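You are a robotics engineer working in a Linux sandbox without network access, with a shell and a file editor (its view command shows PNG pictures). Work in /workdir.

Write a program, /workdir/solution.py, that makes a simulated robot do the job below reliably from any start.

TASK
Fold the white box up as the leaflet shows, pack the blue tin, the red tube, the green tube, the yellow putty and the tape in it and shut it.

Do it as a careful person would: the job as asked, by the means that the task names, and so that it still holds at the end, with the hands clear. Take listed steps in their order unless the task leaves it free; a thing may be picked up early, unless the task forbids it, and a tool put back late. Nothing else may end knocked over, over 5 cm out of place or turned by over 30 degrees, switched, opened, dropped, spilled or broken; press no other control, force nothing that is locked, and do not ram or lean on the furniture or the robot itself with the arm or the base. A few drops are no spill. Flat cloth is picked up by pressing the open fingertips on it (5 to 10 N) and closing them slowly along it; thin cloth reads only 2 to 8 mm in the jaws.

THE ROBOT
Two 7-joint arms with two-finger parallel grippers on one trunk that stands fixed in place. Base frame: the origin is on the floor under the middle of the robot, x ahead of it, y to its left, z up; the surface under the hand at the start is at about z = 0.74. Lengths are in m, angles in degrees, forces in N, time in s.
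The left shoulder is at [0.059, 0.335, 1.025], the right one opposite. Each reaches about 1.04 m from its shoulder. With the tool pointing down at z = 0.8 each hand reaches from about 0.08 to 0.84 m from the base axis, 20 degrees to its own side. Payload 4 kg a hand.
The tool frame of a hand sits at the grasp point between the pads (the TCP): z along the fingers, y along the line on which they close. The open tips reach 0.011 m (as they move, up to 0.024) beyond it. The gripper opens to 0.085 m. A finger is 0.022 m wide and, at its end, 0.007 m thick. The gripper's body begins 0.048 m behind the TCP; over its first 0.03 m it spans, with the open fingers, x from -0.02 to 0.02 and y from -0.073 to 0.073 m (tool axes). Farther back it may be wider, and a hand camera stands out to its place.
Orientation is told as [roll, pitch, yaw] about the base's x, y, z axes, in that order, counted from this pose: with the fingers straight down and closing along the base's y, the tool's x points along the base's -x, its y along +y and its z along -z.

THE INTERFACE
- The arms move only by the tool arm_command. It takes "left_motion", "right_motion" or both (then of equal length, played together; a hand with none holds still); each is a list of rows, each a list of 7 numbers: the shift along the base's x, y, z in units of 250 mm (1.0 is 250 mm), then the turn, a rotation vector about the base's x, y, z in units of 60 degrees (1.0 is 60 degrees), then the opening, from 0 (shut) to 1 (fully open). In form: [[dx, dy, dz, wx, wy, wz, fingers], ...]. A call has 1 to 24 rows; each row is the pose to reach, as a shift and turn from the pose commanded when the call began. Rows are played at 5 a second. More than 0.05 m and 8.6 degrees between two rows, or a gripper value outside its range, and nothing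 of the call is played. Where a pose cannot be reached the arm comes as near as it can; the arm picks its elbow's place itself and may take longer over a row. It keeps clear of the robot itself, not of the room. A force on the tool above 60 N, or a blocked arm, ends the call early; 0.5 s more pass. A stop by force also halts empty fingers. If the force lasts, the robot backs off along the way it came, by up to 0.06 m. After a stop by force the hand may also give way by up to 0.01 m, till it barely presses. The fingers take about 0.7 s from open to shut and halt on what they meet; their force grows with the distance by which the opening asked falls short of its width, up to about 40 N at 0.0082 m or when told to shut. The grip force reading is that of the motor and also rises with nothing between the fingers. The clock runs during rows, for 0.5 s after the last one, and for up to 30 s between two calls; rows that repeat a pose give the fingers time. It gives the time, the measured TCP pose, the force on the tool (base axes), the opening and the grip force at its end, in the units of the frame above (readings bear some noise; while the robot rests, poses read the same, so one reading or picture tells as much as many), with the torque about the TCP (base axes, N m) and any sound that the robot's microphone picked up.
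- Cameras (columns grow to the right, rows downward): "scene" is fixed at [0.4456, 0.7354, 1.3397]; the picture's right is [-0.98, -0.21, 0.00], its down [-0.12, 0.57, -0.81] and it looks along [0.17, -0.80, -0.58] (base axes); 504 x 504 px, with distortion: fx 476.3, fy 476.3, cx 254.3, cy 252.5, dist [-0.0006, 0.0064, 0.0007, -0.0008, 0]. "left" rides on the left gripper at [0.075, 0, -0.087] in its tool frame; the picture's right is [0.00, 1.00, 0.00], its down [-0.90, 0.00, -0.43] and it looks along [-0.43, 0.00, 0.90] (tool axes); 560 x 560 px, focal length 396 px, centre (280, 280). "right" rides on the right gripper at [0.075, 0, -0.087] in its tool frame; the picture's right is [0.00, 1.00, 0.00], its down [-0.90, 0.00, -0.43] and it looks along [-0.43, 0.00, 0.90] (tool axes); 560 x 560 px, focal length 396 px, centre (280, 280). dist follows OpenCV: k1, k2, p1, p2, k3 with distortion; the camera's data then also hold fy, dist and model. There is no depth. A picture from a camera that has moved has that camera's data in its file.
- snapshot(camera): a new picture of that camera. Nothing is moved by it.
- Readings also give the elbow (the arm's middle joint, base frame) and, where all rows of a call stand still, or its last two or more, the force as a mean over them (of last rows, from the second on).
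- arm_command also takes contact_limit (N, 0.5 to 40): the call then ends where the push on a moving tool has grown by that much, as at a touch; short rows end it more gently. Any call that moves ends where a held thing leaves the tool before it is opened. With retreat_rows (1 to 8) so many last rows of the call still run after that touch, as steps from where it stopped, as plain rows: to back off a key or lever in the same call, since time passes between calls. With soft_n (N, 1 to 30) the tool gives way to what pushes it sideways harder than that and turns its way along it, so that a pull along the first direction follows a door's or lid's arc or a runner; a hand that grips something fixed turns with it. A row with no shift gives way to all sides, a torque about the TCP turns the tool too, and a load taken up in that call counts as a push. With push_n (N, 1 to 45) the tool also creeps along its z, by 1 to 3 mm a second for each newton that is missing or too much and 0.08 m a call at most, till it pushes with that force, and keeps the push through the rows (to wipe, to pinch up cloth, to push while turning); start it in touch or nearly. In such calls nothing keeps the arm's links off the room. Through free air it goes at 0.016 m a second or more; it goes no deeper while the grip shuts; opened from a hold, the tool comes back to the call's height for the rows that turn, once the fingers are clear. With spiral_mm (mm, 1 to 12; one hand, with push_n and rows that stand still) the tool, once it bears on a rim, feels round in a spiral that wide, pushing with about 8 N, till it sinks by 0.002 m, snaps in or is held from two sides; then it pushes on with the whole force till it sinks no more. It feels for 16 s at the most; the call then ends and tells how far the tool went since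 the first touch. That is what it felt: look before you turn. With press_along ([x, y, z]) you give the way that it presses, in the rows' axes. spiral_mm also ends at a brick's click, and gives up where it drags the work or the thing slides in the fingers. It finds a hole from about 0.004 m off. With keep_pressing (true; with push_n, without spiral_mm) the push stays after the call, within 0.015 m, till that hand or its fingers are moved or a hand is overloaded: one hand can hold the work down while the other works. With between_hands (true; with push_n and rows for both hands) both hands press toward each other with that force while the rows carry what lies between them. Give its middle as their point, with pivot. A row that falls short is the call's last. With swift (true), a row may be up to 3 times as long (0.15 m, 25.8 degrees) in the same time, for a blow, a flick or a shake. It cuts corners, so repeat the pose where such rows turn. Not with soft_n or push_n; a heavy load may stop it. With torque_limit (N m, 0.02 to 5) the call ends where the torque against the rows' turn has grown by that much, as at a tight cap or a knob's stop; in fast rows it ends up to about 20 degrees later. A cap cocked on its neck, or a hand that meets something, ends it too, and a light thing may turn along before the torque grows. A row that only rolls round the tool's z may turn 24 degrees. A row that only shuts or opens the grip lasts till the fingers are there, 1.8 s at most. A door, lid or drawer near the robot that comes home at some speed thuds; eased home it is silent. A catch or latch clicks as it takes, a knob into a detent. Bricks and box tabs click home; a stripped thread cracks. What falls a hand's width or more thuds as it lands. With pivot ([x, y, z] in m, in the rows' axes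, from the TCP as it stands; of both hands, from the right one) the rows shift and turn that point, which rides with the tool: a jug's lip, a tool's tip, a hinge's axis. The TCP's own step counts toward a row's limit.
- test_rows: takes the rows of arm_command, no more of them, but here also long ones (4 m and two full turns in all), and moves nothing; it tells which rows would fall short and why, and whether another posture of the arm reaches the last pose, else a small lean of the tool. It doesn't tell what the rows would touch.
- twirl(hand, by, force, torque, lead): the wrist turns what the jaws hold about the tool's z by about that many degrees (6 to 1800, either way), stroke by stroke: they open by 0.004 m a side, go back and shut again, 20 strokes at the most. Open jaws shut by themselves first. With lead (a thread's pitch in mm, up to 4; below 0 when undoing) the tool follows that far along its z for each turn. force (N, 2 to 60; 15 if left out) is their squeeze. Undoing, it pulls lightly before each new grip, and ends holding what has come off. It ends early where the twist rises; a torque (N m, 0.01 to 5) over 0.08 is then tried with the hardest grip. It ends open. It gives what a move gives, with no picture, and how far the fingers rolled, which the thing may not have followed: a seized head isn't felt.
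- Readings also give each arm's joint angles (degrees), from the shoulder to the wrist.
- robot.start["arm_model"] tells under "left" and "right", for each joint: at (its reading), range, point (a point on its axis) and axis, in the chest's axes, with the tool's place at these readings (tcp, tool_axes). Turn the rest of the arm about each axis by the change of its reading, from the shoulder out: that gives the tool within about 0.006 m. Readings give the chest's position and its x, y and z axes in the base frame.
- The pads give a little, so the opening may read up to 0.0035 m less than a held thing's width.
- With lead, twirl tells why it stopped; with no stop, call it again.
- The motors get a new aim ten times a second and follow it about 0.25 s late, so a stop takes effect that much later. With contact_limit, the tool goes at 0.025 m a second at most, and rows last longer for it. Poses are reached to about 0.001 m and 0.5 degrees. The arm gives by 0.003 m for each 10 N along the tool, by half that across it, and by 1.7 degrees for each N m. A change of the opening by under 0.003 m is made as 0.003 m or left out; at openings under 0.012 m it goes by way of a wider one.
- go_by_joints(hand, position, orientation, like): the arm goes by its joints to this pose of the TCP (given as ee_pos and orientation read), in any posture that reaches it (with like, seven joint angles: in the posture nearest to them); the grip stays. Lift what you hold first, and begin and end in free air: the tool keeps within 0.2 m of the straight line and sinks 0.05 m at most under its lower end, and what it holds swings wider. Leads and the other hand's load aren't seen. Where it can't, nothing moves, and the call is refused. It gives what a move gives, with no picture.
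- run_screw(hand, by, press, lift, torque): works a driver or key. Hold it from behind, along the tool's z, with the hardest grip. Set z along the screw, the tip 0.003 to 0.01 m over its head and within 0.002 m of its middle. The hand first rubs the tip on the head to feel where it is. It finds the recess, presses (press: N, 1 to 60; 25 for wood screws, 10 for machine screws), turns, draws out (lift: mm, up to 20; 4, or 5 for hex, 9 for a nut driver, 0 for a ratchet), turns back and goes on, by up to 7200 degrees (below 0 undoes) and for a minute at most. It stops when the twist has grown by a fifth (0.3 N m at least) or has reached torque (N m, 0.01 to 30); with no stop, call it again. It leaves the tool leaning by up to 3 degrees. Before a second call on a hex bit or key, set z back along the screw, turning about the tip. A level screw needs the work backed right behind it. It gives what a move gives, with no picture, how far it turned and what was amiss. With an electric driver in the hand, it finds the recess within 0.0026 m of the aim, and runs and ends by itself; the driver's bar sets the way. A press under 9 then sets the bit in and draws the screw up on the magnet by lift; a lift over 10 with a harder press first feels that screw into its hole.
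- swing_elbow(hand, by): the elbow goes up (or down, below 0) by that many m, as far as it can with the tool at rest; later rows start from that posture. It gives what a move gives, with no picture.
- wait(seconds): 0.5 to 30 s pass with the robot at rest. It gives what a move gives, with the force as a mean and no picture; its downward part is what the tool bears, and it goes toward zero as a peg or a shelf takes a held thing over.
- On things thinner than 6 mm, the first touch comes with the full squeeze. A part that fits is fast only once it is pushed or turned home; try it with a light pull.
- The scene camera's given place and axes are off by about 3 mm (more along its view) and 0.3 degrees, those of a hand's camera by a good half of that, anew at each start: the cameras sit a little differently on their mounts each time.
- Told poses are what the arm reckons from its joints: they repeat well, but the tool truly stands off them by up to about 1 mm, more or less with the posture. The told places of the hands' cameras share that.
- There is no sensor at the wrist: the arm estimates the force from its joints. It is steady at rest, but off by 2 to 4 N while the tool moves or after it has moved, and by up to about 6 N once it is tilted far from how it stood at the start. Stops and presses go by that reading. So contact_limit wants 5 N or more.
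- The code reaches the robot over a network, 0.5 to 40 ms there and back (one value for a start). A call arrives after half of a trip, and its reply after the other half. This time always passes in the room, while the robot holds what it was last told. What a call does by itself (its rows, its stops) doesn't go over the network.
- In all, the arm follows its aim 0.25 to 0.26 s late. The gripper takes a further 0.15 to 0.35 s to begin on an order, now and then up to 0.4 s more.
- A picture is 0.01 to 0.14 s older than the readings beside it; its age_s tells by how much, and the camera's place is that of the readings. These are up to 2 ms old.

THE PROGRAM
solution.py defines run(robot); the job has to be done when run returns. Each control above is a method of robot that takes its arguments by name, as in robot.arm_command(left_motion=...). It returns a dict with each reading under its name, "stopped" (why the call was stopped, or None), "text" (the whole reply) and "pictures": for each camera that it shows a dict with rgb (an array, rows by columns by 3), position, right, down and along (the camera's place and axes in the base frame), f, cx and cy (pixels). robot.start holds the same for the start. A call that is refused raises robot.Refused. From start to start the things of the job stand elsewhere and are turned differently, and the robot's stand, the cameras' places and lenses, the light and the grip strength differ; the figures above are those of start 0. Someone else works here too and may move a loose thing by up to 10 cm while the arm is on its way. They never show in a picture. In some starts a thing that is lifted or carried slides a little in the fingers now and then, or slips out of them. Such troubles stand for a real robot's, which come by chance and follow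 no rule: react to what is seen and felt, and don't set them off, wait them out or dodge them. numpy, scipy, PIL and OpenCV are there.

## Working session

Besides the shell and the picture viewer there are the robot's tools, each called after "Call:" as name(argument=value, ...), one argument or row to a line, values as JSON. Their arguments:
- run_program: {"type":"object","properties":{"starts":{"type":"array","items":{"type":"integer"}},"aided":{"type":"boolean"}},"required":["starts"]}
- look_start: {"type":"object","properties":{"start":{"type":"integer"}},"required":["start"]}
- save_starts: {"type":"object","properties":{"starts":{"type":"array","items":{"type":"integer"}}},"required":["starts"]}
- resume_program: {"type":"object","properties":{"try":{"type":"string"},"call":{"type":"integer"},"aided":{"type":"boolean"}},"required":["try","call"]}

Start 0 reads:
clock: 0.0
left_ee_pos: [0.5077, 0.1931, 0.9877]
left_orientation: [0.0, 0.0, 0.0]
left_contact_force: [0.0, 0.0, 0.0]
left_torque: [0.0, 0.0, 0.0]
left_width: 0.0851
left_grasp_force: 0.1
left_joint angles: [-10.0, 30.7, -43.2, 85.1, 21.5, 72.6, 144.3]
left_elbow: [0.2669, 0.374, 1.389]
right_ee_pos: [0.5096, -0.1883, 1.0084]
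right_orientation: [0.0, 0.0, 0.0]
right_contact_force: [0.0, 0.0, 0.0]
right_torque: [0.0, 0.0, 0.0]
right_width: 0.0851
right_grasp_force: 0.1
right_joint angles: [-13.1, 32.6, -51.4, 81.7, 25.5, 77.8, 140.8]
right_elbow: [0.2749, -0.3878, 1.3822]
chest position: [0.0, -0.0001, 1.0249]
chest axes: [[1.0, 0.0, 0.0], [0.0, 1.0, 0.0], [0.0, 0.0, 1.0]]
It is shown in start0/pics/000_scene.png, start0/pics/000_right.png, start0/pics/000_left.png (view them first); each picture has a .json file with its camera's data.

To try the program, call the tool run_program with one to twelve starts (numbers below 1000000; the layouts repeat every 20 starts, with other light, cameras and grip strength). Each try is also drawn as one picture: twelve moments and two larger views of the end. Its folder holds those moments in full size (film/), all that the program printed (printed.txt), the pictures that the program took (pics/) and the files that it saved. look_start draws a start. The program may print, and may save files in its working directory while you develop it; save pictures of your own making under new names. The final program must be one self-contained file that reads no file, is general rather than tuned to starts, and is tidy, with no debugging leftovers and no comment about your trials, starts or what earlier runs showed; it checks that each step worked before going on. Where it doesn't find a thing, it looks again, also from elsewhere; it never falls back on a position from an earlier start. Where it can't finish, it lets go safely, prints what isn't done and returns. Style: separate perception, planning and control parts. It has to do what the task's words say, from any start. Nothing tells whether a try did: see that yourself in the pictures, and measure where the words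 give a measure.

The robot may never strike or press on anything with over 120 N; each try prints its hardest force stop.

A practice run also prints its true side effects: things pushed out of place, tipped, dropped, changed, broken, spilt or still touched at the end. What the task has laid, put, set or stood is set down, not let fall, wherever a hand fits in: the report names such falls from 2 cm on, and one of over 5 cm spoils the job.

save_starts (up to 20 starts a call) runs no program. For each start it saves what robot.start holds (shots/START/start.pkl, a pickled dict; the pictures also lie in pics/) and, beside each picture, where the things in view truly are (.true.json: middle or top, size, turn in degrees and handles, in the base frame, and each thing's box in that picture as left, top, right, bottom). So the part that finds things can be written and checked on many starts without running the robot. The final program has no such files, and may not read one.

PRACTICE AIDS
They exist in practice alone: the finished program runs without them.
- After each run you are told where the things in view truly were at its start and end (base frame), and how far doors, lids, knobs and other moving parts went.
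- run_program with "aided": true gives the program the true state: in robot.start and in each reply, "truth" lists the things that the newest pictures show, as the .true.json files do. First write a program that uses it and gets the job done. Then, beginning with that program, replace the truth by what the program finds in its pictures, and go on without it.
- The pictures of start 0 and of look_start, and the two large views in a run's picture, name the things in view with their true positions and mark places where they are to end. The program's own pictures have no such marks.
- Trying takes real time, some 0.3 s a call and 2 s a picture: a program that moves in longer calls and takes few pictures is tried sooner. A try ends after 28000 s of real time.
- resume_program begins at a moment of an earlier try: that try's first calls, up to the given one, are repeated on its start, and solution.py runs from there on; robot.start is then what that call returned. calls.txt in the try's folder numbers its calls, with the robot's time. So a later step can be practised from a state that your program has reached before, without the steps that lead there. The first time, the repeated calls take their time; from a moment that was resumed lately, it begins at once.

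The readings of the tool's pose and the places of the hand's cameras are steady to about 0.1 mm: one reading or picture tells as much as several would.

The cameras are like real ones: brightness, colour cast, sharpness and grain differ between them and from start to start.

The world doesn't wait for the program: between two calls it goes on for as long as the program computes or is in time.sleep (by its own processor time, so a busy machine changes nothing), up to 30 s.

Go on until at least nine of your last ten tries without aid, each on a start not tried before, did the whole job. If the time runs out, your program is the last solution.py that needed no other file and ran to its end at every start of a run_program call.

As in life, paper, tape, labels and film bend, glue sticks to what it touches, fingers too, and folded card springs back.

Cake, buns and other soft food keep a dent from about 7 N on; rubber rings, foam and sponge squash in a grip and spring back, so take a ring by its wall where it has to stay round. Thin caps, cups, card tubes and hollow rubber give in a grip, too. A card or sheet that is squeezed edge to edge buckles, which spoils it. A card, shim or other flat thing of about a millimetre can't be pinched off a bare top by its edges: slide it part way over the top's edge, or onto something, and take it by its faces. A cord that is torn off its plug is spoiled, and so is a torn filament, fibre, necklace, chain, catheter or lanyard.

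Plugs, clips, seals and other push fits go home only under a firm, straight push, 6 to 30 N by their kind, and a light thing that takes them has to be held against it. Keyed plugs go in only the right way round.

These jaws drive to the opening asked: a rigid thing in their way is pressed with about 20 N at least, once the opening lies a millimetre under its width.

```bash
cd /workdir; ls -laR . | head -50; cat start0/pics/*.json; nproc; free -g; python3 -c "import sys; print(sys.version)"; pip list 2>/dev/null
```

```text
.:
total 16
drwxr-xr-x  4 agent agent 4096 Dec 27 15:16 .
drwxr-xr-x 22 root  root  4096 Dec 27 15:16 ..
drwxr-xr-x  2 agent agent 4096 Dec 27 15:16 pics
drwxr-xr-x  3 agent agent 4096 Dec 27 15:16 start0

./pics:
total 8
drwxr-xr-x 2 agent agent 4096 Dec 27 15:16 .
drwxr-xr-x 4 agent agent 4096 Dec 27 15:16 ..

./start0:
total 12
drwxr-xr-x 3 agent agent 4096 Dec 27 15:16 .
drwxr-xr-x 4 agent agent 4096 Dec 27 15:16 ..
drwxr-xr-x 2 agent agent 4096 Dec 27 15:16 pics

./start0/pics:
total 1180
drwxr-xr-x 2 agent agent   4096 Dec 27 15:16 .
drwxr-xr-x 3 agent agent   4096 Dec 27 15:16 ..
-rw-r--r-- 1 agent agent    194 Jan  1  1970 000_left.json
-rw-r--r-- 1 agent agent 386999 Jan  1  1970 000_left.png
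-rw-r--r-- 1 agent agent    192 Jan  1  1970 000_right.json
-rw-r--r-- 1 agent agent 405688 Jan  1  1970 000_right.png
-rw-r--r-- 1 agent agent    278 Jan  1  1970 000_scene.json
-rw-r--r-- 1 agent agent 386651 Jan  1  1970 000_scene.png
{"position": [0.4326, 0.1929, 1.0745], "right": [-0.0012, 1.0, 0.0002], "down": [0.9024, 0.001, 0.4308], "along": [0.4308, 0.0007, -0.9024], "f": 396.0, "cx": 280.0, "cy": 280.0, "age_s": 0.042}{"position": [0.4347, -0.1877, 1.0959], "right": [-0.0018, 1.0, 0.0006], "down": [0.9028, 0.0014, 0.43], "along": [0.43, 0.0013, -0.9028], "f": 396.0, "cx": 280.0, "cy": 280.0, "age_s": 0.047}{"position": [0.4456, 0.7354, 1.3397], "right": [-0.9785, -0.2065, 0.0], "down": [-0.1201, 0.5692, -0.8134], "along": [0.1679, -0.7958, -0.5818], "f": 476.3, "cx": 254.3, "cy": 252.5, "fy": 476.3, "dist": [-0.0006, 0.0064, 0.0007, -0.0008, 0], "model": "radial", "age_s": 0.094}2
               total        used        free      shared  buff/cache   available
Mem:               3           0           3           0           0           3
Swap:              0           0           0
3.13.15 (main, Aug  5 2026, 12:25:43) [GCC 15.3.0]
```

View /workdir/start0/pics/000_scene.png

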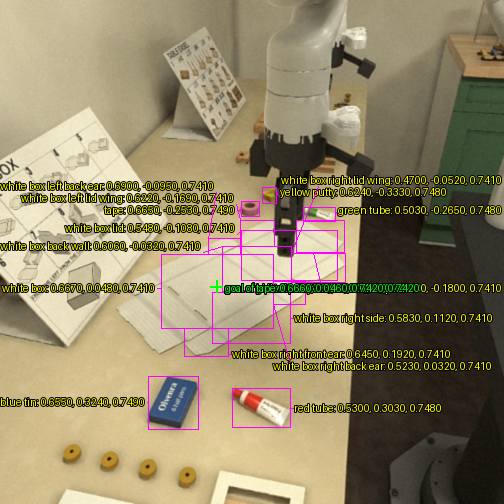

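View /workdir/start0/pics/000_right.png

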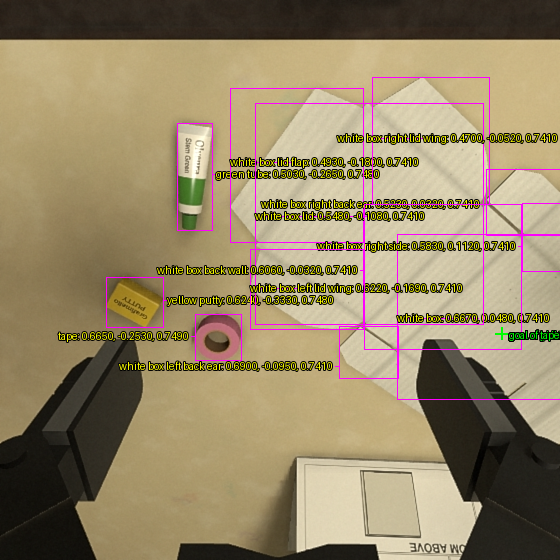

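View /workdir/start0/pics/000_left.png

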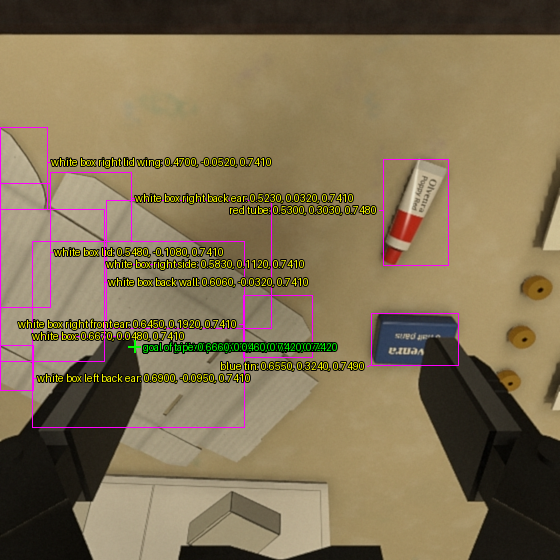

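Call:
save_starts(
  starts=[0,1,2,3,4,5,6,7,8,9,10,11,12,13,14,15,16,17,18,19],
)

```text
shots/0: start.pkl, pics/000_scene.true.json, pics/000_right.true.json, pics/000_left.true.json
shots/1: start.pkl, pics/000_scene.true.json, pics/000_right.true.json, pics/000_left.true.json
shots/2: start.pkl, pics/000_scene.true.json, pics/000_right.true.json, pics/000_left.true.json
shots/3: start.pkl, pics/000_scene.true.json, pics/000_right.true.json, pics/000_left.true.json
shots/4: start.pkl, pics/000_scene.true.json, pics/000_right.true.json, pics/000_left.true.json
shots/5: start.pkl, pics/000_scene.true.json, pics/000_right.true.json, pics/000_left.true.json
shots/6: start.pkl, pics/000_scene.true.json, pics/000_right.true.json, pics/000_left.true.json
shots/7: start.pkl, pics/000_scene.true.json, pics/000_right.true.json, pics/000_left.true.json
shots/8: start.pkl, pics/000_scene.true.json, pics/000_right.true.json, pics/000_left.true.json
shots/9: start.pkl, pics/000_scene.true.json, pics/000_right.true.json, pics/000_left.true.json
shots/10: start.pkl, pics/000_scene.true.json, pics/000_right.true.json, pics/000_left.true.json
shots/11: start.pkl, pics/000_scene.true.json, pics/000_right.true.json, pics/000_left.true.json
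shots/12: start.pkl, pics/000_scene.true.json, pics/000_right.true.json, pics/000_left.true.json
shots/13: start.pkl, pics/000_scene.true.json, pics/000_right.true.json, pics/000_left.true.json
shots/14: start.pkl, pics/000_scene.true.json, pics/000_right.true.json, pics/000_left.true.json
shots/15: start.pkl, pics/000_scene.true.json, pics/000_right.true.json, pics/000_left.true.json
shots/16: start.pkl, pics/000_scene.true.json, pics/000_right.true.json, pics/000_left.true.json
shots/17: start.pkl, pics/000_scene.true.json, pics/000_right.true.json, pics/000_left.true.json
shots/18: start.pkl, pics/000_scene.true.json, pics/000_right.true.json, pics/000_left.true.json
shots/19: start.pkl, pics/000_scene.true.json, pics/000_right.true.json, pics/000_left.true.json
```

```bash
cd /workdir; ls -R shots | head -40; cat shots/0/pics/*scene.true.json; python3 -c "
import numpy, scipy, cv2, PIL
print(numpy.__version__, scipy.__version__, cv2.__version__, PIL.__version__)
"; python3 -c "import matplotlib; print(matplotlib.__version__)"; python3 -c "import mujoco"; which gcc g++
```

```text
shots:
0
1
10
11
12
13
14
15
16
17
18
19
2
3
4
5
6
7
8
9

shots/0:
pics
start.pkl

shots/0/pics:
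000_left.json
000_left.png
000_left.true.json
000_right.json
000_right.png
000_right.true.json
000_scene.json
000_scene.png
000_scene.true.json

shots/1:
pics
start.pkl
{"time_s": 0.0, "things": [{"name": "white box", "centre": [0.667, 0.048, 0.741], "size": [0.162, 0.151, 0.002], "yaw": 143.0, "tilt": 0, "foot_top_z": [0.74, 0.742], "box": [161, 254, 273, 328]}, {"name": "blue tin", "centre": [0.655, 0.324, 0.749], "size": [0.074, 0.05, 0.018], "yaw": -92.0, "tilt": 0, "foot_top_z": [0.74, 0.758], "box": [148, 376, 198, 429]}, {"name": "white box inside", "top": [0.666, 0.046, 0.742], "size": [0.136, 0.116], "yaw": 143.0}, {"name": "red tube", "centre": [0.53, 0.303, 0.748], "size": [0.088, 0.028, 0.02], "yaw": -18.0, "tilt": 10, "foot_top_z": [0.733, 0.763], "box": [232, 388, 290, 427]}, {"name": "green tube", "centre": [0.503, -0.265, 0.748], "size": [0.088, 0.028, 0.02], "yaw": -8.0, "tilt": 10, "foot_top_z": [0.733, 0.763], "box": [303, 207, 335, 221]}, {"name": "yellow putty", "centre": [0.624, -0.333, 0.748], "size": [0.044, 0.032, 0.017], "yaw": -124.0, "tilt": 0, "foot_top_z": [0.74, 0.757], "box": [262, 187, 276, 203]}, {"name": "tape", "centre": [0.665, -0.253, 0.749], "size": [0.046, 0.046, 0.018], "yaw": 2.0, "tilt": 0, "foot_top_z": [0.74, 0.758], "box": [241, 201, 259, 216]}, {"name": "white box lid flap", "centre": [0.493, -0.18, 0.741], "handles": [[0.485, -0.191, 0.741]], "moves": "turns", "axis": [-0.8, 0.61, 0.0], "pivot": [0.505, -0.165, 0.741], "now": 0.0, "shut_open": [90.0, 0.0], "box": [296, 220, 344, 252]}, {"name": "white box right side", "centre": [0.583, 0.112, 0.741], "moves": "turns", "axis": [0.61, 0.8, 0.0], "pivot": [0.602, 0.097, 0.741], "now": -0.0, "shut_open": [90.0, 0.0], "box": [212, 292, 290, 343]}, {"name": "white box right front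 ear", "centre": [0.645, 0.192, 0.741], "handles": [[0.662, 0.208, 0.741]], "moves": "turns", "axis": [0.8, -0.61, 0.0], "pivot": [0.626, 0.17, 0.741], "now": -0.0, "shut_open": [90.0, 0.0], "box": [184, 328, 228, 356]}, {"name": "white box lid", "centre": [0.548, -0.108, 0.741], "moves": "turns", "axis": [-0.8, 0.61, 0.0], "pivot": [0.591, -0.051, 0.741], "now": 0.0, "shut_open": [90.0, 0.0], "box": [241, 230, 337, 280]}, {"name": "white box left lid wing", "centre": [0.622, -0.169, 0.741], "handles": [[0.627, -0.186, 0.741]], "moves": "turns", "axis": [-0.61, -0.8, 0.0], "pivot": [0.609, -0.155, 0.741], "now": 0.0, "shut_open": [90.0, 0.0], "box": [240, 220, 274, 246]}, {"name": "white box right back ear", "centre": [0.523, 0.032, 0.741], "handles": [[0.514, 0.014, 0.741]], "moves": "turns", "axis": [-0.8, 0.61, 0.0], "pivot": [0.538, 0.054, 0.741], "now": 0.0, "shut_open": [90.0, 0.0], "box": [273, 281, 305, 304]}, {"name": "white box right lid wing", "centre": [0.47, -0.052, 0.741], "handles": [[0.452, -0.053, 0.741]], "moves": "turns", "axis": [0.61, 0.8, 0.0], "pivot": [0.487, -0.061, 0.741], "now": 0.0, "shut_open": [90.0, 0.0], "box": [291, 253, 345, 282]}, {"name": "white box back wall", "centre": [0.606, -0.032, 0.741], "moves": "turns", "axis": [-0.8, 0.61, 0.0], "pivot": [0.621, -0.013, 0.741], "now": -0.0, "shut_open": [90.0, 0.0], "box": [222, 246, 291, 291]}, {"name": "white box left back ear", "centre": [0.69, -0.095, 0.741], "handles": [[0.67, -0.105, 0.741]], "moves": "turns", "axis": [-0.8, 0.61, 0.0], "pivot": [0.707, -0.075, 0.741], "now": 0.0, "shut_open": [90.0, 0.0], "box": [208, 238, 240, 254]}]}2.3.5 1.16.1 4.12.0 12.3.0Traceback (most recent call last):
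  File "<string>", line 1, in <module>
    import matplotlib; print(matplotlib.__version__)
    ^^^^^^^^^^^^^^^^^
ModuleNotFoundError: No module named 'matplotlib'
which: no gcc in (/usr/local/sbin:/usr/local/bin:/usr/sbin:/usr/bin:/sbin:/bin)
which: no g++ in (/usr/local/sbin:/usr/local/bin:/usr/sbin:/usr/bin:/sbin:/bin)
```

```bash
cd /workdir; mkdir -p tmp; python3 -c "
import pickle, numpy as np
from PIL import Image
d=pickle.load(open('shots/0/start.pkl','rb'))
for k,v in d.items():
    if k!='pictures': print(k, v)
ims=[Image.fromarray(pickle.load(open(f'shots/{i}/start.pkl','rb'))['pictures']['scene']['rgb']) for i in range(20)]
for j in range(2):
    W=Image.new('RGB',(504*4,504*3))
    for i in range(10):
        W.paste(ims[j*10+i],((i%4)*504,(i//4)*504))
    W.save(f'tmp/scenes{j}.png')
"
```

```text
stopped None
text clock: 0.0
left_ee_pos: [0.5077, 0.1931, 0.9877]
left_orientation: [0.0, 0.0, 0.0]
left_contact_force: [0.0, 0.0, 0.0]
left_torque: [0.0, 0.0, 0.0]
left_width: 0.0851
left_grasp_force: 0.1
left_joint angles: [-10.0, 30.7, -43.2, 85.1, 21.5, 72.6, 144.3]
left_elbow: [0.2669, 0.374, 1.389]
right_ee_pos: [0.5096, -0.1883, 1.0084]
right_orientation: [0.0, 0.0, 0.0]
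right_contact_force: [0.0, 0.0, 0.0]
right_torque: [0.0, 0.0, 0.0]
right_width: 0.0851
right_grasp_force: 0.1
right_joint angles: [-13.1, 32.6, -51.4, 81.7, 25.5, 77.8, 140.8]
right_elbow: [0.2749, -0.3878, 1.3822]
chest position: [0.0, -0.0001, 1.0249]
chest axes: [[1.0, 0.0, 0.0], [0.0, 1.0, 0.0], [0.0, 0.0, 1.0]]
clock 0.0
left_ee_pos [0.5077, 0.1931, 0.9877]
left_orientation [0.0, 0.0, 0.0]
left_contact_force [0.0, 0.0, 0.0]
left_torque [0.0, 0.0, 0.0]
left_width 0.0851
left_grasp_force 0.1
left_joint angles [-10.0, 30.7, -43.2, 85.1, 21.5, 72.6, 144.3]
left_elbow [0.2669, 0.374, 1.389]
right_ee_pos [0.5096, -0.1883, 1.0084]
right_orientation [0.0, 0.0, 0.0]
right_contact_force [0.0, 0.0, 0.0]
right_torque [0.0, 0.0, 0.0]
right_width 0.0851
right_grasp_force 0.1
right_joint angles [-13.1, 32.6, -51.4, 81.7, 25.5, 77.8, 140.8]
right_elbow [0.2749, -0.3878, 1.3822]
chest position [0.0, -0.0001, 1.0249]
chest axes [[1.0, 0.0, 0.0], [0.0, 1.0, 0.0], [0.0, 0.0, 1.0]]
arm_model {'left': {'at': [-9.96, 30.73, -43.23, 85.12, 21.54, 72.64, 144.33], 'range': [[-175.0, 175.0], [-126.0, 126.0], [-175.0, 175.0], [2.0, 145.0], [-175.0, 175.0], [-117.0, 117.0], [-175.0, 175.0]], 'point': [[0.06, 0.33, -0.1284], [0.0591, 0.3353, 0.0], [0.1639, 0.3602, 0.1808], [0.2669, 0.3736, 0.3639], [0.4256, 0.2523, 0.304], [0.5077, 0.1932, 0.2725], [0.5077, 0.1931, 0.105]], 'axis': [[0.0, 0.0, -1.0], [-0.173, 0.9849, 0.0], [0.5033, 0.0884, 0.8596], [0.4537, 0.8195, -0.35], [0.7755, -0.5566, -0.2979], [0.5832, 0.8123, 0.0004], [0.0007, 0.0001, -1.0]], 'slides': [False, False, False, False, False, False, False], 'tcp': [0.5078, 0.1931, -0.037], 'tool_axes': [[-1.0, 0.0001, -0.0007], [0.0001, 1.0, 0.0], [0.0007, 0.0001, -1.0]]}, 'right': {'at': [-13.05, 32.63, -51.4, 81.72, 25.52, 77.77, 140.79], 'range':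 [[-175.0, 175.0], [-126.0, 126.0], [-175.0, 175.0], [2.0, 145.0], [-175.0, 175.0], [-117.0, 117.0], [-175.0, 175.0]], 'point': [[0.06, -0.33, -0.1284], [0.0588, -0.3352, 0.0], [0.1679, -0.3671, 0.1772], [0.2752, -0.3879, 0.357], [0.4297, -0.2541, 0.3156], [0.5098, -0.1885, 0.2932], [0.5096, -0.1883, 0.1257]], 'axis': [[0.0, 0.0, 1.0], [0.2258, 0.9742, 0.0], [-0.5253, 0.1218, -0.8421], [-0.5003, 0.7563, 0.4215], [-0.7567, -0.6185, 0.2117], [-0.6328, 0.7743, 0.0004], [0.0002, -0.0004, 1.0]], 'slides': [False, False, False, False, False, False, False], 'tcp': [0.5096, -0.1882, -0.0163], 'tool_axes': [[-1.0, -0.0008, 0.0002], [-0.0008, 1.0, 0.0004], [-0.0002, 0.0004, -1.0]]}}
```

View /workdir/tmp/scenes0.png

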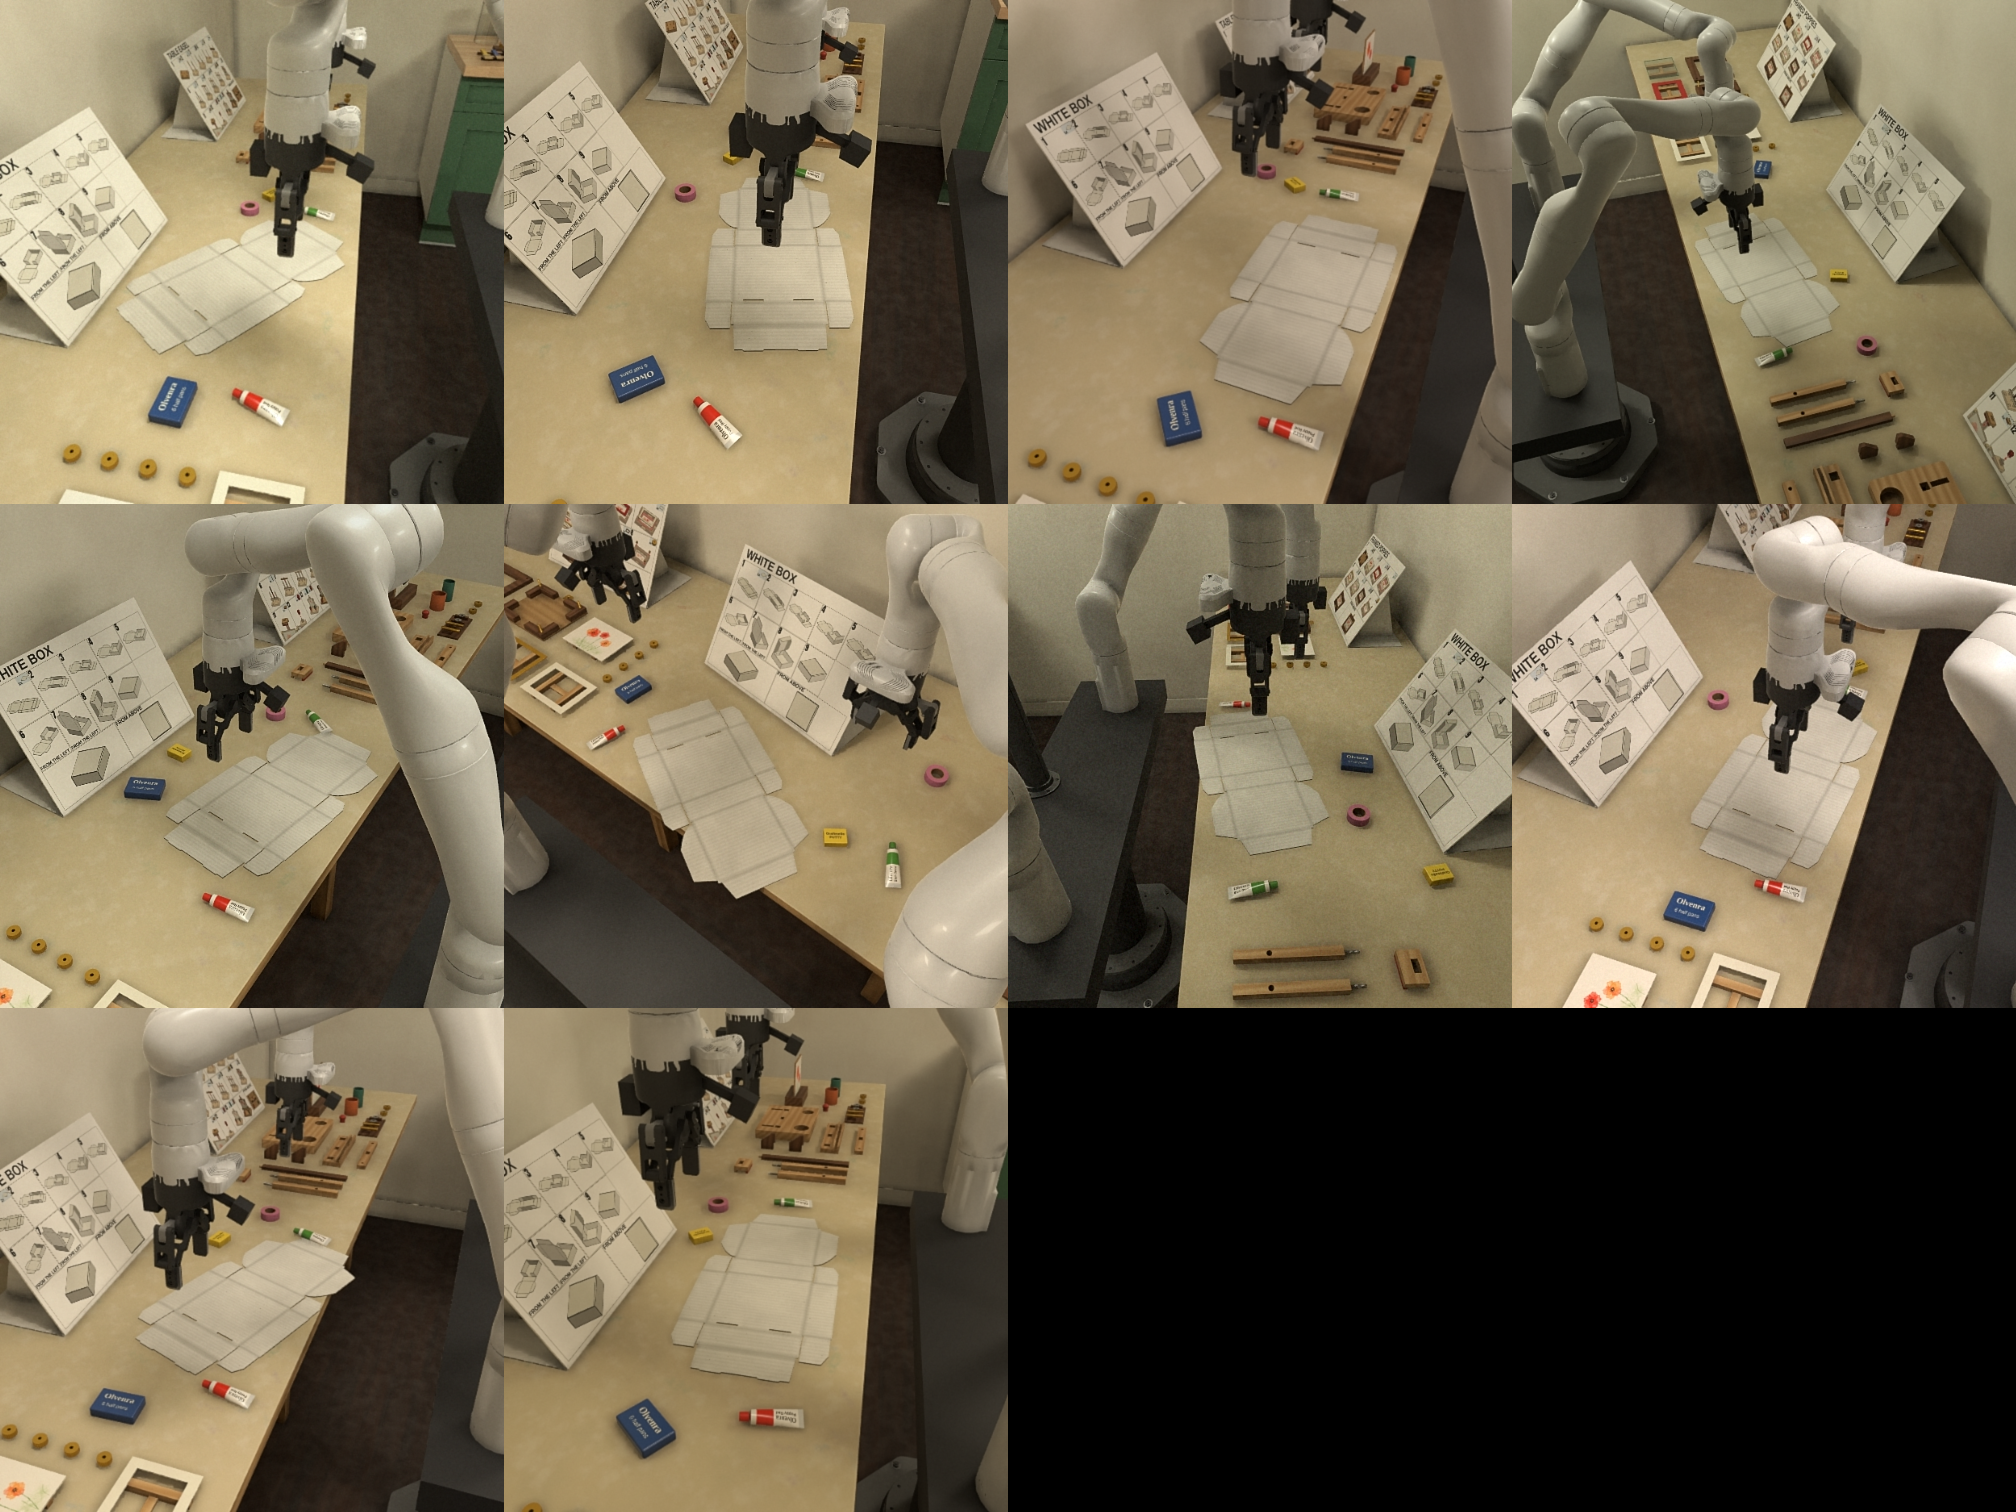

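View /workdir/tmp/scenes1.png

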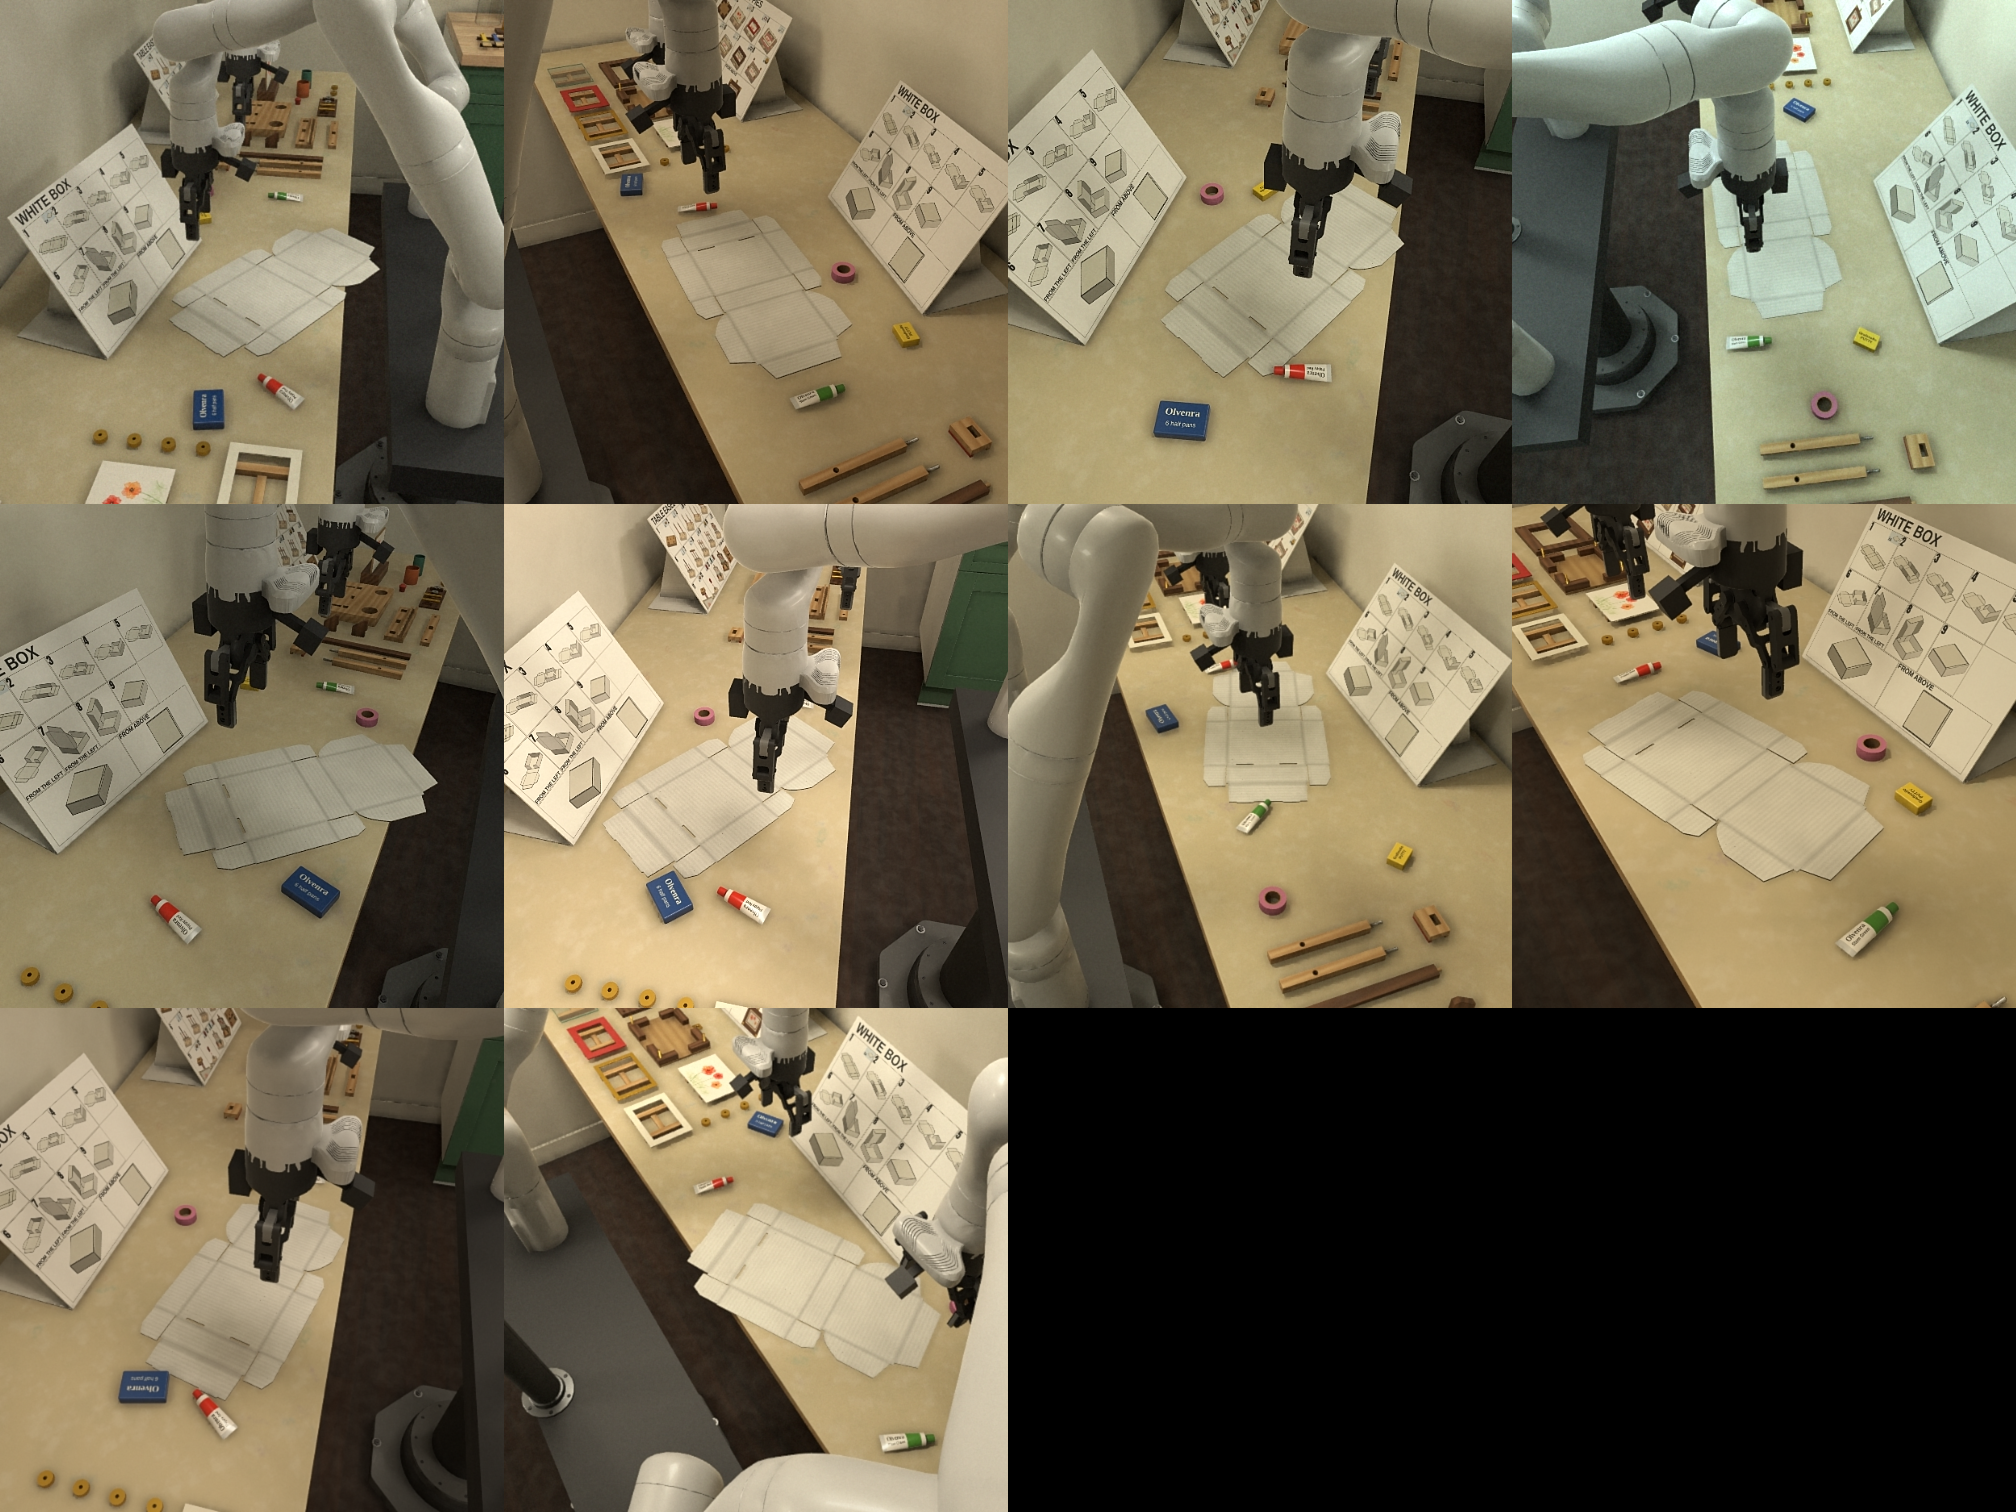

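```bash
cd /workdir; cat > tmp/truth.py <<'E'
import json, numpy as np, pickle
def load(i):
    T={}
    for c in ['scene','left','right']:
        for t in json.load(open(f'/workdir/shots/{i}/pics/000_{c}.true.json'))['things']:
            T[t['name']]=t
    return T
if __name__=='__main__':
    allp={}
    for i in range(20):
        T=load(i)
        d=pickle.load(open(f'/workdir/shots/{i}/start.pkl','rb'))
        b=T['white box']
        print(i,'box',b['centre'],b['size'],b['yaw'],'L',d['left_ee_pos'],'R',d['right_ee_pos'])
        print('    ',' | '.join(f"{n} {T[n]['centre'][:2]} {T[n]['yaw']}" for n in ['blue tin','red tube','green tube','yellow putty','tape'] if n in T), [n for n in T if not n.startswith('white box') and n not in ['blue tin','red tube','green tube','yellow putty','tape']])
        a=np.radians(b['yaw']); R=np.array([[np.cos(a),-np.sin(a),0],[np.sin(a),np.cos(a),0],[0,0,1]])
        for n,t in T.items():
            if 'pivot' in t:
                c=np.array(b['centre'])
                allp.setdefault(n,[]).append(np.r_[R.T@(t['centre']-c),R.T@(t['pivot']-c),R.T@t['axis'],t['shut_open'], R.T@(t['handles'][0]-c) if 'handles' in t else [0,0,0]])
    np.set_printoptions(precision=4,suppress=True,linewidth=200)
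    for n,v in allp.items():
        print(n,len(v)); print('   ',np.mean(v,0)); print('   ',np.std(v,0))
E
python3 tmp/truth.py
```

```text
0 box [0.667, 0.048, 0.741] [0.162, 0.151, 0.002] 143.0 L [0.5077, 0.1931, 0.9877] R [0.5096, -0.1883, 1.0084]
     blue tin [0.655, 0.324] -92.0 | red tube [0.53, 0.303] -18.0 | green tube [0.503, -0.265] -8.0 | yellow putty [0.624, -0.333] -124.0 | tape [0.665, -0.253] 2.0 []
1 box [0.513, 0.052, 0.741] [0.162, 0.151, 0.002] -168.0 L [0.483, 0.2491, 1.0427] R [0.5155, -0.1728, 0.9761]
     blue tin [0.683, 0.328] 40.0 | red tube [0.547, 0.371] -36.0 | green tube [0.505, -0.272] -3.0 | yellow putty [0.683, -0.308] 63.0 | tape [0.753, -0.145] 70.0 []
2 box [0.392, -0.035, 0.741] [0.162, 0.151, 0.002] -1.0 L [0.4508, 0.0934, 1.0326] R [0.489, -0.2379, 1.0376]
     blue tin [0.469, 0.357] -51.0 | red tube [0.319, 0.32] 2.0 | green tube [0.426, -0.308] 13.0 | yellow putty [0.531, -0.31] 142.0 | tape [0.615, -0.345] 118.0 []
3 box [0.568, -0.062, 0.741] [0.162, 0.151, 0.002] -171.0 L [0.5328, 0.1071, 0.973] R [0.4837, -0.2461, 0.9963]
     blue tin [0.694, 0.313] 65.0 | red tube [0.543, 0.261] 30.0 | green tube [0.522, -0.398] 6.0 | yellow putty [0.756, -0.193] 161.0 | tape [0.736, -0.429] -87.0 []
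4 box [0.531, 0.071, 0.741] [0.162, 0.151, 0.002] 169.0 L [0.5028, 0.2057, 0.9991] R [0.4834, -0.2487, 1.0364]
     blue tin [0.753, 0.139] -157.0 | red tube [0.448, 0.313] 6.0 | green tube [0.562, -0.258] -32.0 | yellow putty [0.765, 0.005] -6.0 | tape [0.663, -0.24] -50.0 []
5 box [0.448, 0.22, 0.741] [0.162, 0.151, 0.002] 152.0 L [0.465, 0.42, 1.0438] R [0.5332, -0.108, 1.0015]
     blue tin [0.51, 0.501] -8.0 | red tube [0.368, 0.442] -17.0 | green tube [0.474, -0.214] 30.0 | yellow putty [0.458, -0.099] -54.0 | tape [0.71, -0.189] 7.0 ['frame thumb nut']
6 box [0.415, 0.098, 0.741] [0.162, 0.151, 0.002] -170.0 L [0.522, 0.1499, 0.9975] R [0.4271, -0.1707, 1.0741]
     blue tin [0.665, 0.04] -12.0 | red tube [0.377, 0.305] -10.0 | green tube [0.412, -0.293] 7.0 | yellow putty [0.747, -0.278] -171.0 | tape [0.633, -0.128] -149.0 []
7 box [0.566, 0.066, 0.741] [0.162, 0.151, 0.002] 173.0 L [0.5059, 0.1988, 1.0303] R [0.5046, -0.2026, 0.9724]
     blue tin [0.626, 0.359] -180.0 | red tube [0.497, 0.27] 5.0 | green tube [0.512, -0.267] -4.0 | yellow putty [0.51, -0.349] 46.0 | tape [0.772, -0.143] 73.0 []
8 box [0.557, 0.173, 0.741] [0.162, 0.151, 0.002] 159.0 L [0.5254, 0.4172, 0.9983] R [0.5309, -0.1152, 0.9743]
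     blue tin [0.632, 0.479] -177.0 | red tube [0.482, 0.393] -7.0 | green tube [0.486, -0.141] -12.0 | yellow putty [0.675, -0.058] -104.0 | tape [0.606, -0.209] -114.0 []
9 box [0.435, 0.039, 0.741] [0.162, 0.151, 0.002] -179.0 L [0.5002, 0.212, 1.052] R [0.5095, -0.1894, 1.0242]
     blue tin [0.528, 0.34] 142.0 | red tube [0.368, 0.287] 13.0 | green tube [0.438, -0.324] 13.0 | yellow putty [0.602, -0.139] 39.0 | tape [0.603, -0.275] 103.0 []
10 box [0.415, 0.078, 0.741] [0.162, 0.151, 0.002] 145.0 L [0.5048, 0.2019, 0.9848] R [0.4957, -0.2228, 0.9969]
     blue tin [0.456, 0.401] -78.0 | red tube [0.348, 0.34] -34.0 | green tube [0.409, -0.334] 5.0 | yellow putty [0.593, -0.204] 117.0 | tape [0.616, -0.332] 129.0 ['box leaflet']
11 box [0.557, -0.008, 0.741] [0.162, 0.151, 0.002] 179.0 L [0.5109, 0.1864, 0.9981] R [0.4269, -0.1692, 1.0732]
     blue tin [0.444, 0.359] 71.0 | red tube [0.549, 0.207] -21.0 | green tube [0.531, -0.379] -6.0 | yellow putty [0.736, -0.324] 80.0 | tape [0.725, -0.13] -3.0 ['frame thumb nut']
12 box [0.611, -0.001, 0.741] [0.162, 0.151, 0.002] 150.0 L [0.5266, 0.1343, 1.0279] R [0.4965, -0.2216, 1.0414]
     blue tin [0.67, 0.273] -171.0 | red tube [0.517, 0.154] 13.0 | green tube [0.567, -0.352] 19.0 | yellow putty [0.67, -0.228] 57.0 | tape [0.77, -0.19] -126.0 []
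13 box [0.551, 0.04, 0.741] [0.162, 0.151, 0.002] -177.0 L [0.4461, 0.1104, 1.0671] R [0.4948, -0.2242, 1.0125]
     blue tin [0.665, 0.322] -44.0 | red tube [0.529, 0.265] -1.0 | green tube [0.476, -0.318] -4.0 | yellow putty [0.703, -0.338] -33.0 | tape [0.599, -0.453] 1.0 []
14 box [0.505, 0.094, 0.741] [0.162, 0.151, 0.002] 133.0 L [0.4898, 0.2354, 1.0458] R [0.5071, -0.1956, 0.9994]
     blue tin [0.373, 0.259] 163.0 | red tube [0.537, 0.378] -18.0 | green tube [0.508, -0.301] 15.0 | yellow putty [0.692, -0.235] 8.0 | tape [0.41, -0.211] 95.0 ['easel upright']
15 box [0.675, 0.008, 0.741] [0.162, 0.151, 0.002] 143.0 L [0.5288, 0.1251, 0.9798] R [0.4557, -0.2959, 1.0371]
     blue tin [0.672, 0.226] 132.0 | red tube [0.556, 0.215] -19.0 | green tube [0.544, -0.317] 8.0 | yellow putty [0.646, -0.398] -97.0 | tape [0.739, -0.224] -85.0 []
16 box [0.551, 0.129, 0.741] [0.162, 0.151, 0.002] -18.0 L [0.4869, 0.2404, 0.9991] R [0.4483, -0.1018, 1.0386]
     blue tin [0.36, 0.273] 99.0 | red tube [0.546, 0.428] 2.0 | green tube [0.458, -0.073] 34.0 | yellow putty [0.667, -0.252] 38.0 | tape [0.42, -0.267] 46.0 []
17 box [0.536, 0.029, 0.741] [0.162, 0.151, 0.002] -163.0 L [0.5139, 0.1757, 0.9813] R [0.5109, -0.1845, 1.0256]
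     blue tin [0.723, 0.296] 109.0 | red tube [0.552, 0.289] -3.0 | green tube [0.56, -0.368] 8.0 | yellow putty [0.75, -0.231] 96.0 | tape [0.772, -0.11] -129.0 []
18 box [0.58, 0.115, 0.741] [0.162, 0.151, 0.002] 166.0 L [0.4861, 0.2432, 1.0469] R [0.5274, -0.1288, 1.0096]
     blue tin [0.678, 0.314] 13.0 | red tube [0.561, 0.33] -36.0 | green tube [0.515, -0.257] 25.0 | yellow putty [0.643, -0.217] -23.0 | tape [0.742, -0.082] -68.0 []
19 box [0.426, -0.009, 0.741] [0.162, 0.151, 0.002] -152.0 L [0.5208, 0.1555, 0.9737] R [0.4625, -0.2867, 1.0442]
     blue tin [0.615, 0.348] -59.0 | red tube [0.418, 0.253] -15.0 | green tube [0.417, -0.396] -28.0 | yellow putty [0.607, -0.405] 179.0 | tape [0.67, -0.261] -63.0 ['box leaflet']
white box lid flap 13
    [-0.0002  0.2868  0.     -0.0001  0.2666  0.      0.9997 -0.0001  0.     90.      0.     -0.0003  0.2998  0.    ]
    [0.0011 0.0004 0.     0.001  0.0004 0.     0.003  0.0048 0.     0.     0.     0.0011 0.0003 0.    ]
white box right side 10
    [ 0.1055 -0.0001  0.      0.0811 -0.0001  0.     -0.001  -1.0003  0.     90.      0.      0.      0.      0.    ]
    [0.0004 0.0006 0.     0.0003 0.0004 0.     0.0045 0.0029 0.     0.     0.     0.     0.     0.    ]
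white box right front ear 15
    [ 0.1052 -0.1019  0.      0.1059 -0.0728  0.     -0.9999  0.0014  0.     90.      0.      0.101  -0.1246  0.    ]
    [0.0006 0.0007 0.     0.0005 0.0007 0.     0.0027 0.0063 0.     0.     0.     0.0009 0.0006 0.    ]
white box lid 14
    [-0.0002  0.1956  0.     -0.0001  0.1243  0.      1.0004 -0.0004  0.     90.      0.      0.      0.      0.    ]
    [0.001  0.0004 0.     0.0007 0.0004 0.     0.0025 0.0061 0.     0.     0.     0.     0.     0.    ]
white box left lid wing 12
    [-0.0959  0.1989  0.     -0.0771  0.196   0.      0.0005  0.9997  0.     90.      0.     -0.1101  0.2102  0.    ]
    [0.001  0.0006 0.     0.0008 0.0006 0.     0.0051 0.0029 0.     0.     0.     0.0008 0.0005 0.    ]
white box right back ear 11
    [ 0.1054  0.0993  0.      0.1063  0.0727  0.      1.0006  0.0003  0.     90.      0.      0.1011  0.1194  0.    ]
    [0.0006 0.0006 0.     0.0004 0.0005 0.     0.0024 0.0062 0.     0.     0.     0.0008 0.0005 0.    ]
white box right lid wing 13
    [ 0.0958  0.1988  0.      0.0772  0.1958  0.      0.0004 -1.0005  0.     90.      0.      0.11    0.2101  0.    ]
    [0.001  0.0007 0.     0.0011 0.0006 0.     0.0058 0.0026 0.     0.     0.     0.0009 0.0007 0.    ]
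white box back wall 12
    [-0.      0.1     0.      0.0001  0.0758  0.      0.9999  0.0013  0.     90.      0.      0.      0.      0.    ]
    [0.0006 0.0004 0.     0.0004 0.0004 0.     0.0029 0.0046 0.     0.     0.     0.     0.     0.    ]
white box left back ear 11
    [-0.1052  0.0995  0.     -0.106   0.0729  0.      0.9989 -0.0016  0.     90.      0.     -0.0954  0.1195  0.    ]
    [0.0006 0.0006 0.     0.0005 0.0005 0.     0.003  0.0037 0.     0.     0.     0.0006 0.0006 0.    ]
white box inner wall 16
    [-0.0004 -0.1539  0.     -0.0002 -0.13    0.     -0.9993  0.0015  0.     90.      0.     -0.0002 -0.1699  0.    ]
    [0.0007 0.0004 0.     0.0006 0.0004 0.     0.0023 0.0053 0.     0.     0.     0.0007 0.0004 0.    ]
white box wall top 17
    [-0.0002 -0.1272  0.     -0.0003 -0.1241  0.     -0.9991  0.0007  0.     90.      0.      0.      0.      0.    ]
    [0.0006 0.0004 0.     0.0007 0.0004 0.     0.0024 0.0059 0.     0.     0.     0.     0.     0.    ]
white box front wall 15
    [-0.0001 -0.0999  0.     -0.0001 -0.0757  0.     -0.9992  0.0008  0.     90.      0.      0.      0.      0.    ]
    [0.0006 0.0003 0.     0.0006 0.0004 0.     0.0024 0.0063 0.     0.     0.     0.     0.     0.    ]
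white box left front ear 9
    [-0.1059 -0.1017  0.     -0.1064 -0.0724  0.     -0.999   0.0035  0.     90.      0.     -0.0957 -0.1244  0.    ]
    [0.0004 0.0005 0.     0.0004 0.0005 0.     0.0023 0.0057 0.     0.     0.     0.0006 0.0005 0.    ]
white box left side 6
    [-0.1057  0.0002  0.     -0.0814  0.0001  0.      0.0058  0.998   0.     90.      0.      0.      0.      0.    ]
    [0.0003 0.0006 0.     0.0003 0.0006 0.     0.0054 0.002  0.     0.     0.     0.     0.     0.    ]
```

```bash
cd /workdir; cat shots/10/pics/*.true.json | python3 -c "
import sys,re
s=sys.stdin.read()
print(re.findall(r'\{\"name\": \"box leaflet[^}]*\}',s))"; cat > solution.py <<'E'
import numpy as np
from scipy.spatial.transform import Rotation as Rot
R0 = np.diag([-1.0, 1.0, -1.0])
def rpy(r,p,y): return Rot.from_euler('xyz',[r,p,y],degrees=True).as_matrix()@R0
class Bot:
    def __init__(s, robot):
        s.r=robot; s.last=robot.start
        s.p={h:np.array(s.last[h+'_ee_pos']) for h in ('left','right')}
        s.R={h:rpy(*s.last[h+'_orientation']) for h in ('left','right')}
        s.g={h:1.0 for h in ('left','right')}
    def move(s,h,p,R=None,g=None,**kw):
        R=s.R[h] if R is None else R
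        g=s.g[h] if g is None else g
        d=np.array(p)-s.p[h]; w=Rot.from_matrix(R@s.R[h].T).as_rotvec(degrees=True)
        n=int(max(1,np.ceil(np.linalg.norm(d)/0.04),np.ceil(np.linalg.norm(w)/8)))
        rows=[[*(d*(i+1)/n/0.25),*(w*(i+1)/n/60),g] for i in range(n)]
        s.last=s.r.arm_command(**{h+'_motion':[[float(x) for x in r] for r in rows]},**kw)
        s.p[h]=np.array(p,float); s.R[h]=R; s.g[h]=g
        print(s.last['text']); print(list(s.last.keys()), list(s.last.get('pictures',{}).keys()))
def run(robot):
    b=Bot(robot)
    b.move('left',[0.55,0.35,1.05])
    b.move('right',[0.62,-0.08,1.0],rpy(0,-40,0))
    r=robot.snapshot(camera='right'); print(r['text'], r.keys())
    b.move('right',[0.70,-0.12,0.94],rpy(0,-40,0))
    robot.snapshot(camera='right')
    b.move('right',[0.70,0.0,0.94],rpy(0,-40,0))
    robot.snapshot(camera='right')
    b.move('right',[0.70,0.12,0.94],rpy(0,-40,0))
    robot.snapshot(camera='right')
    b.move('right',[0.55,0.0,1.0],rpy(0,0,0))
    b.move('right',[0.52,-0.02,1.05],rpy(0,20,0),g=1)
    robot.snapshot(camera='right')
    robot.snapshot(camera='scene')
E
```

```text
['{"name": "box leaflet", "centre": [0.711, 0.08, 0.873], "size": [0.42, 0.193, 0.265], "yaw": -101.0, "tilt": 0, "foot_top_z": [0.74, 1.005], "box": [0, 280, 397, 560]}', '{"name": "box leaflet", "centre": [0.711, 0.08, 0.873], "size": [0.42, 0.193, 0.265], "yaw": -101.0, "tilt": 0, "foot_top_z": [0.74, 1.005], "box": [346, 274, 560, 560]}', '{"name": "box leaflet", "centre": [0.711, 0.08, 0.873], "size": [0.42, 0.193, 0.265], "yaw": -101.0, "tilt": 0, "foot_top_z": [0.74, 1.005], "box": [6, 123, 202, 361]}']
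```

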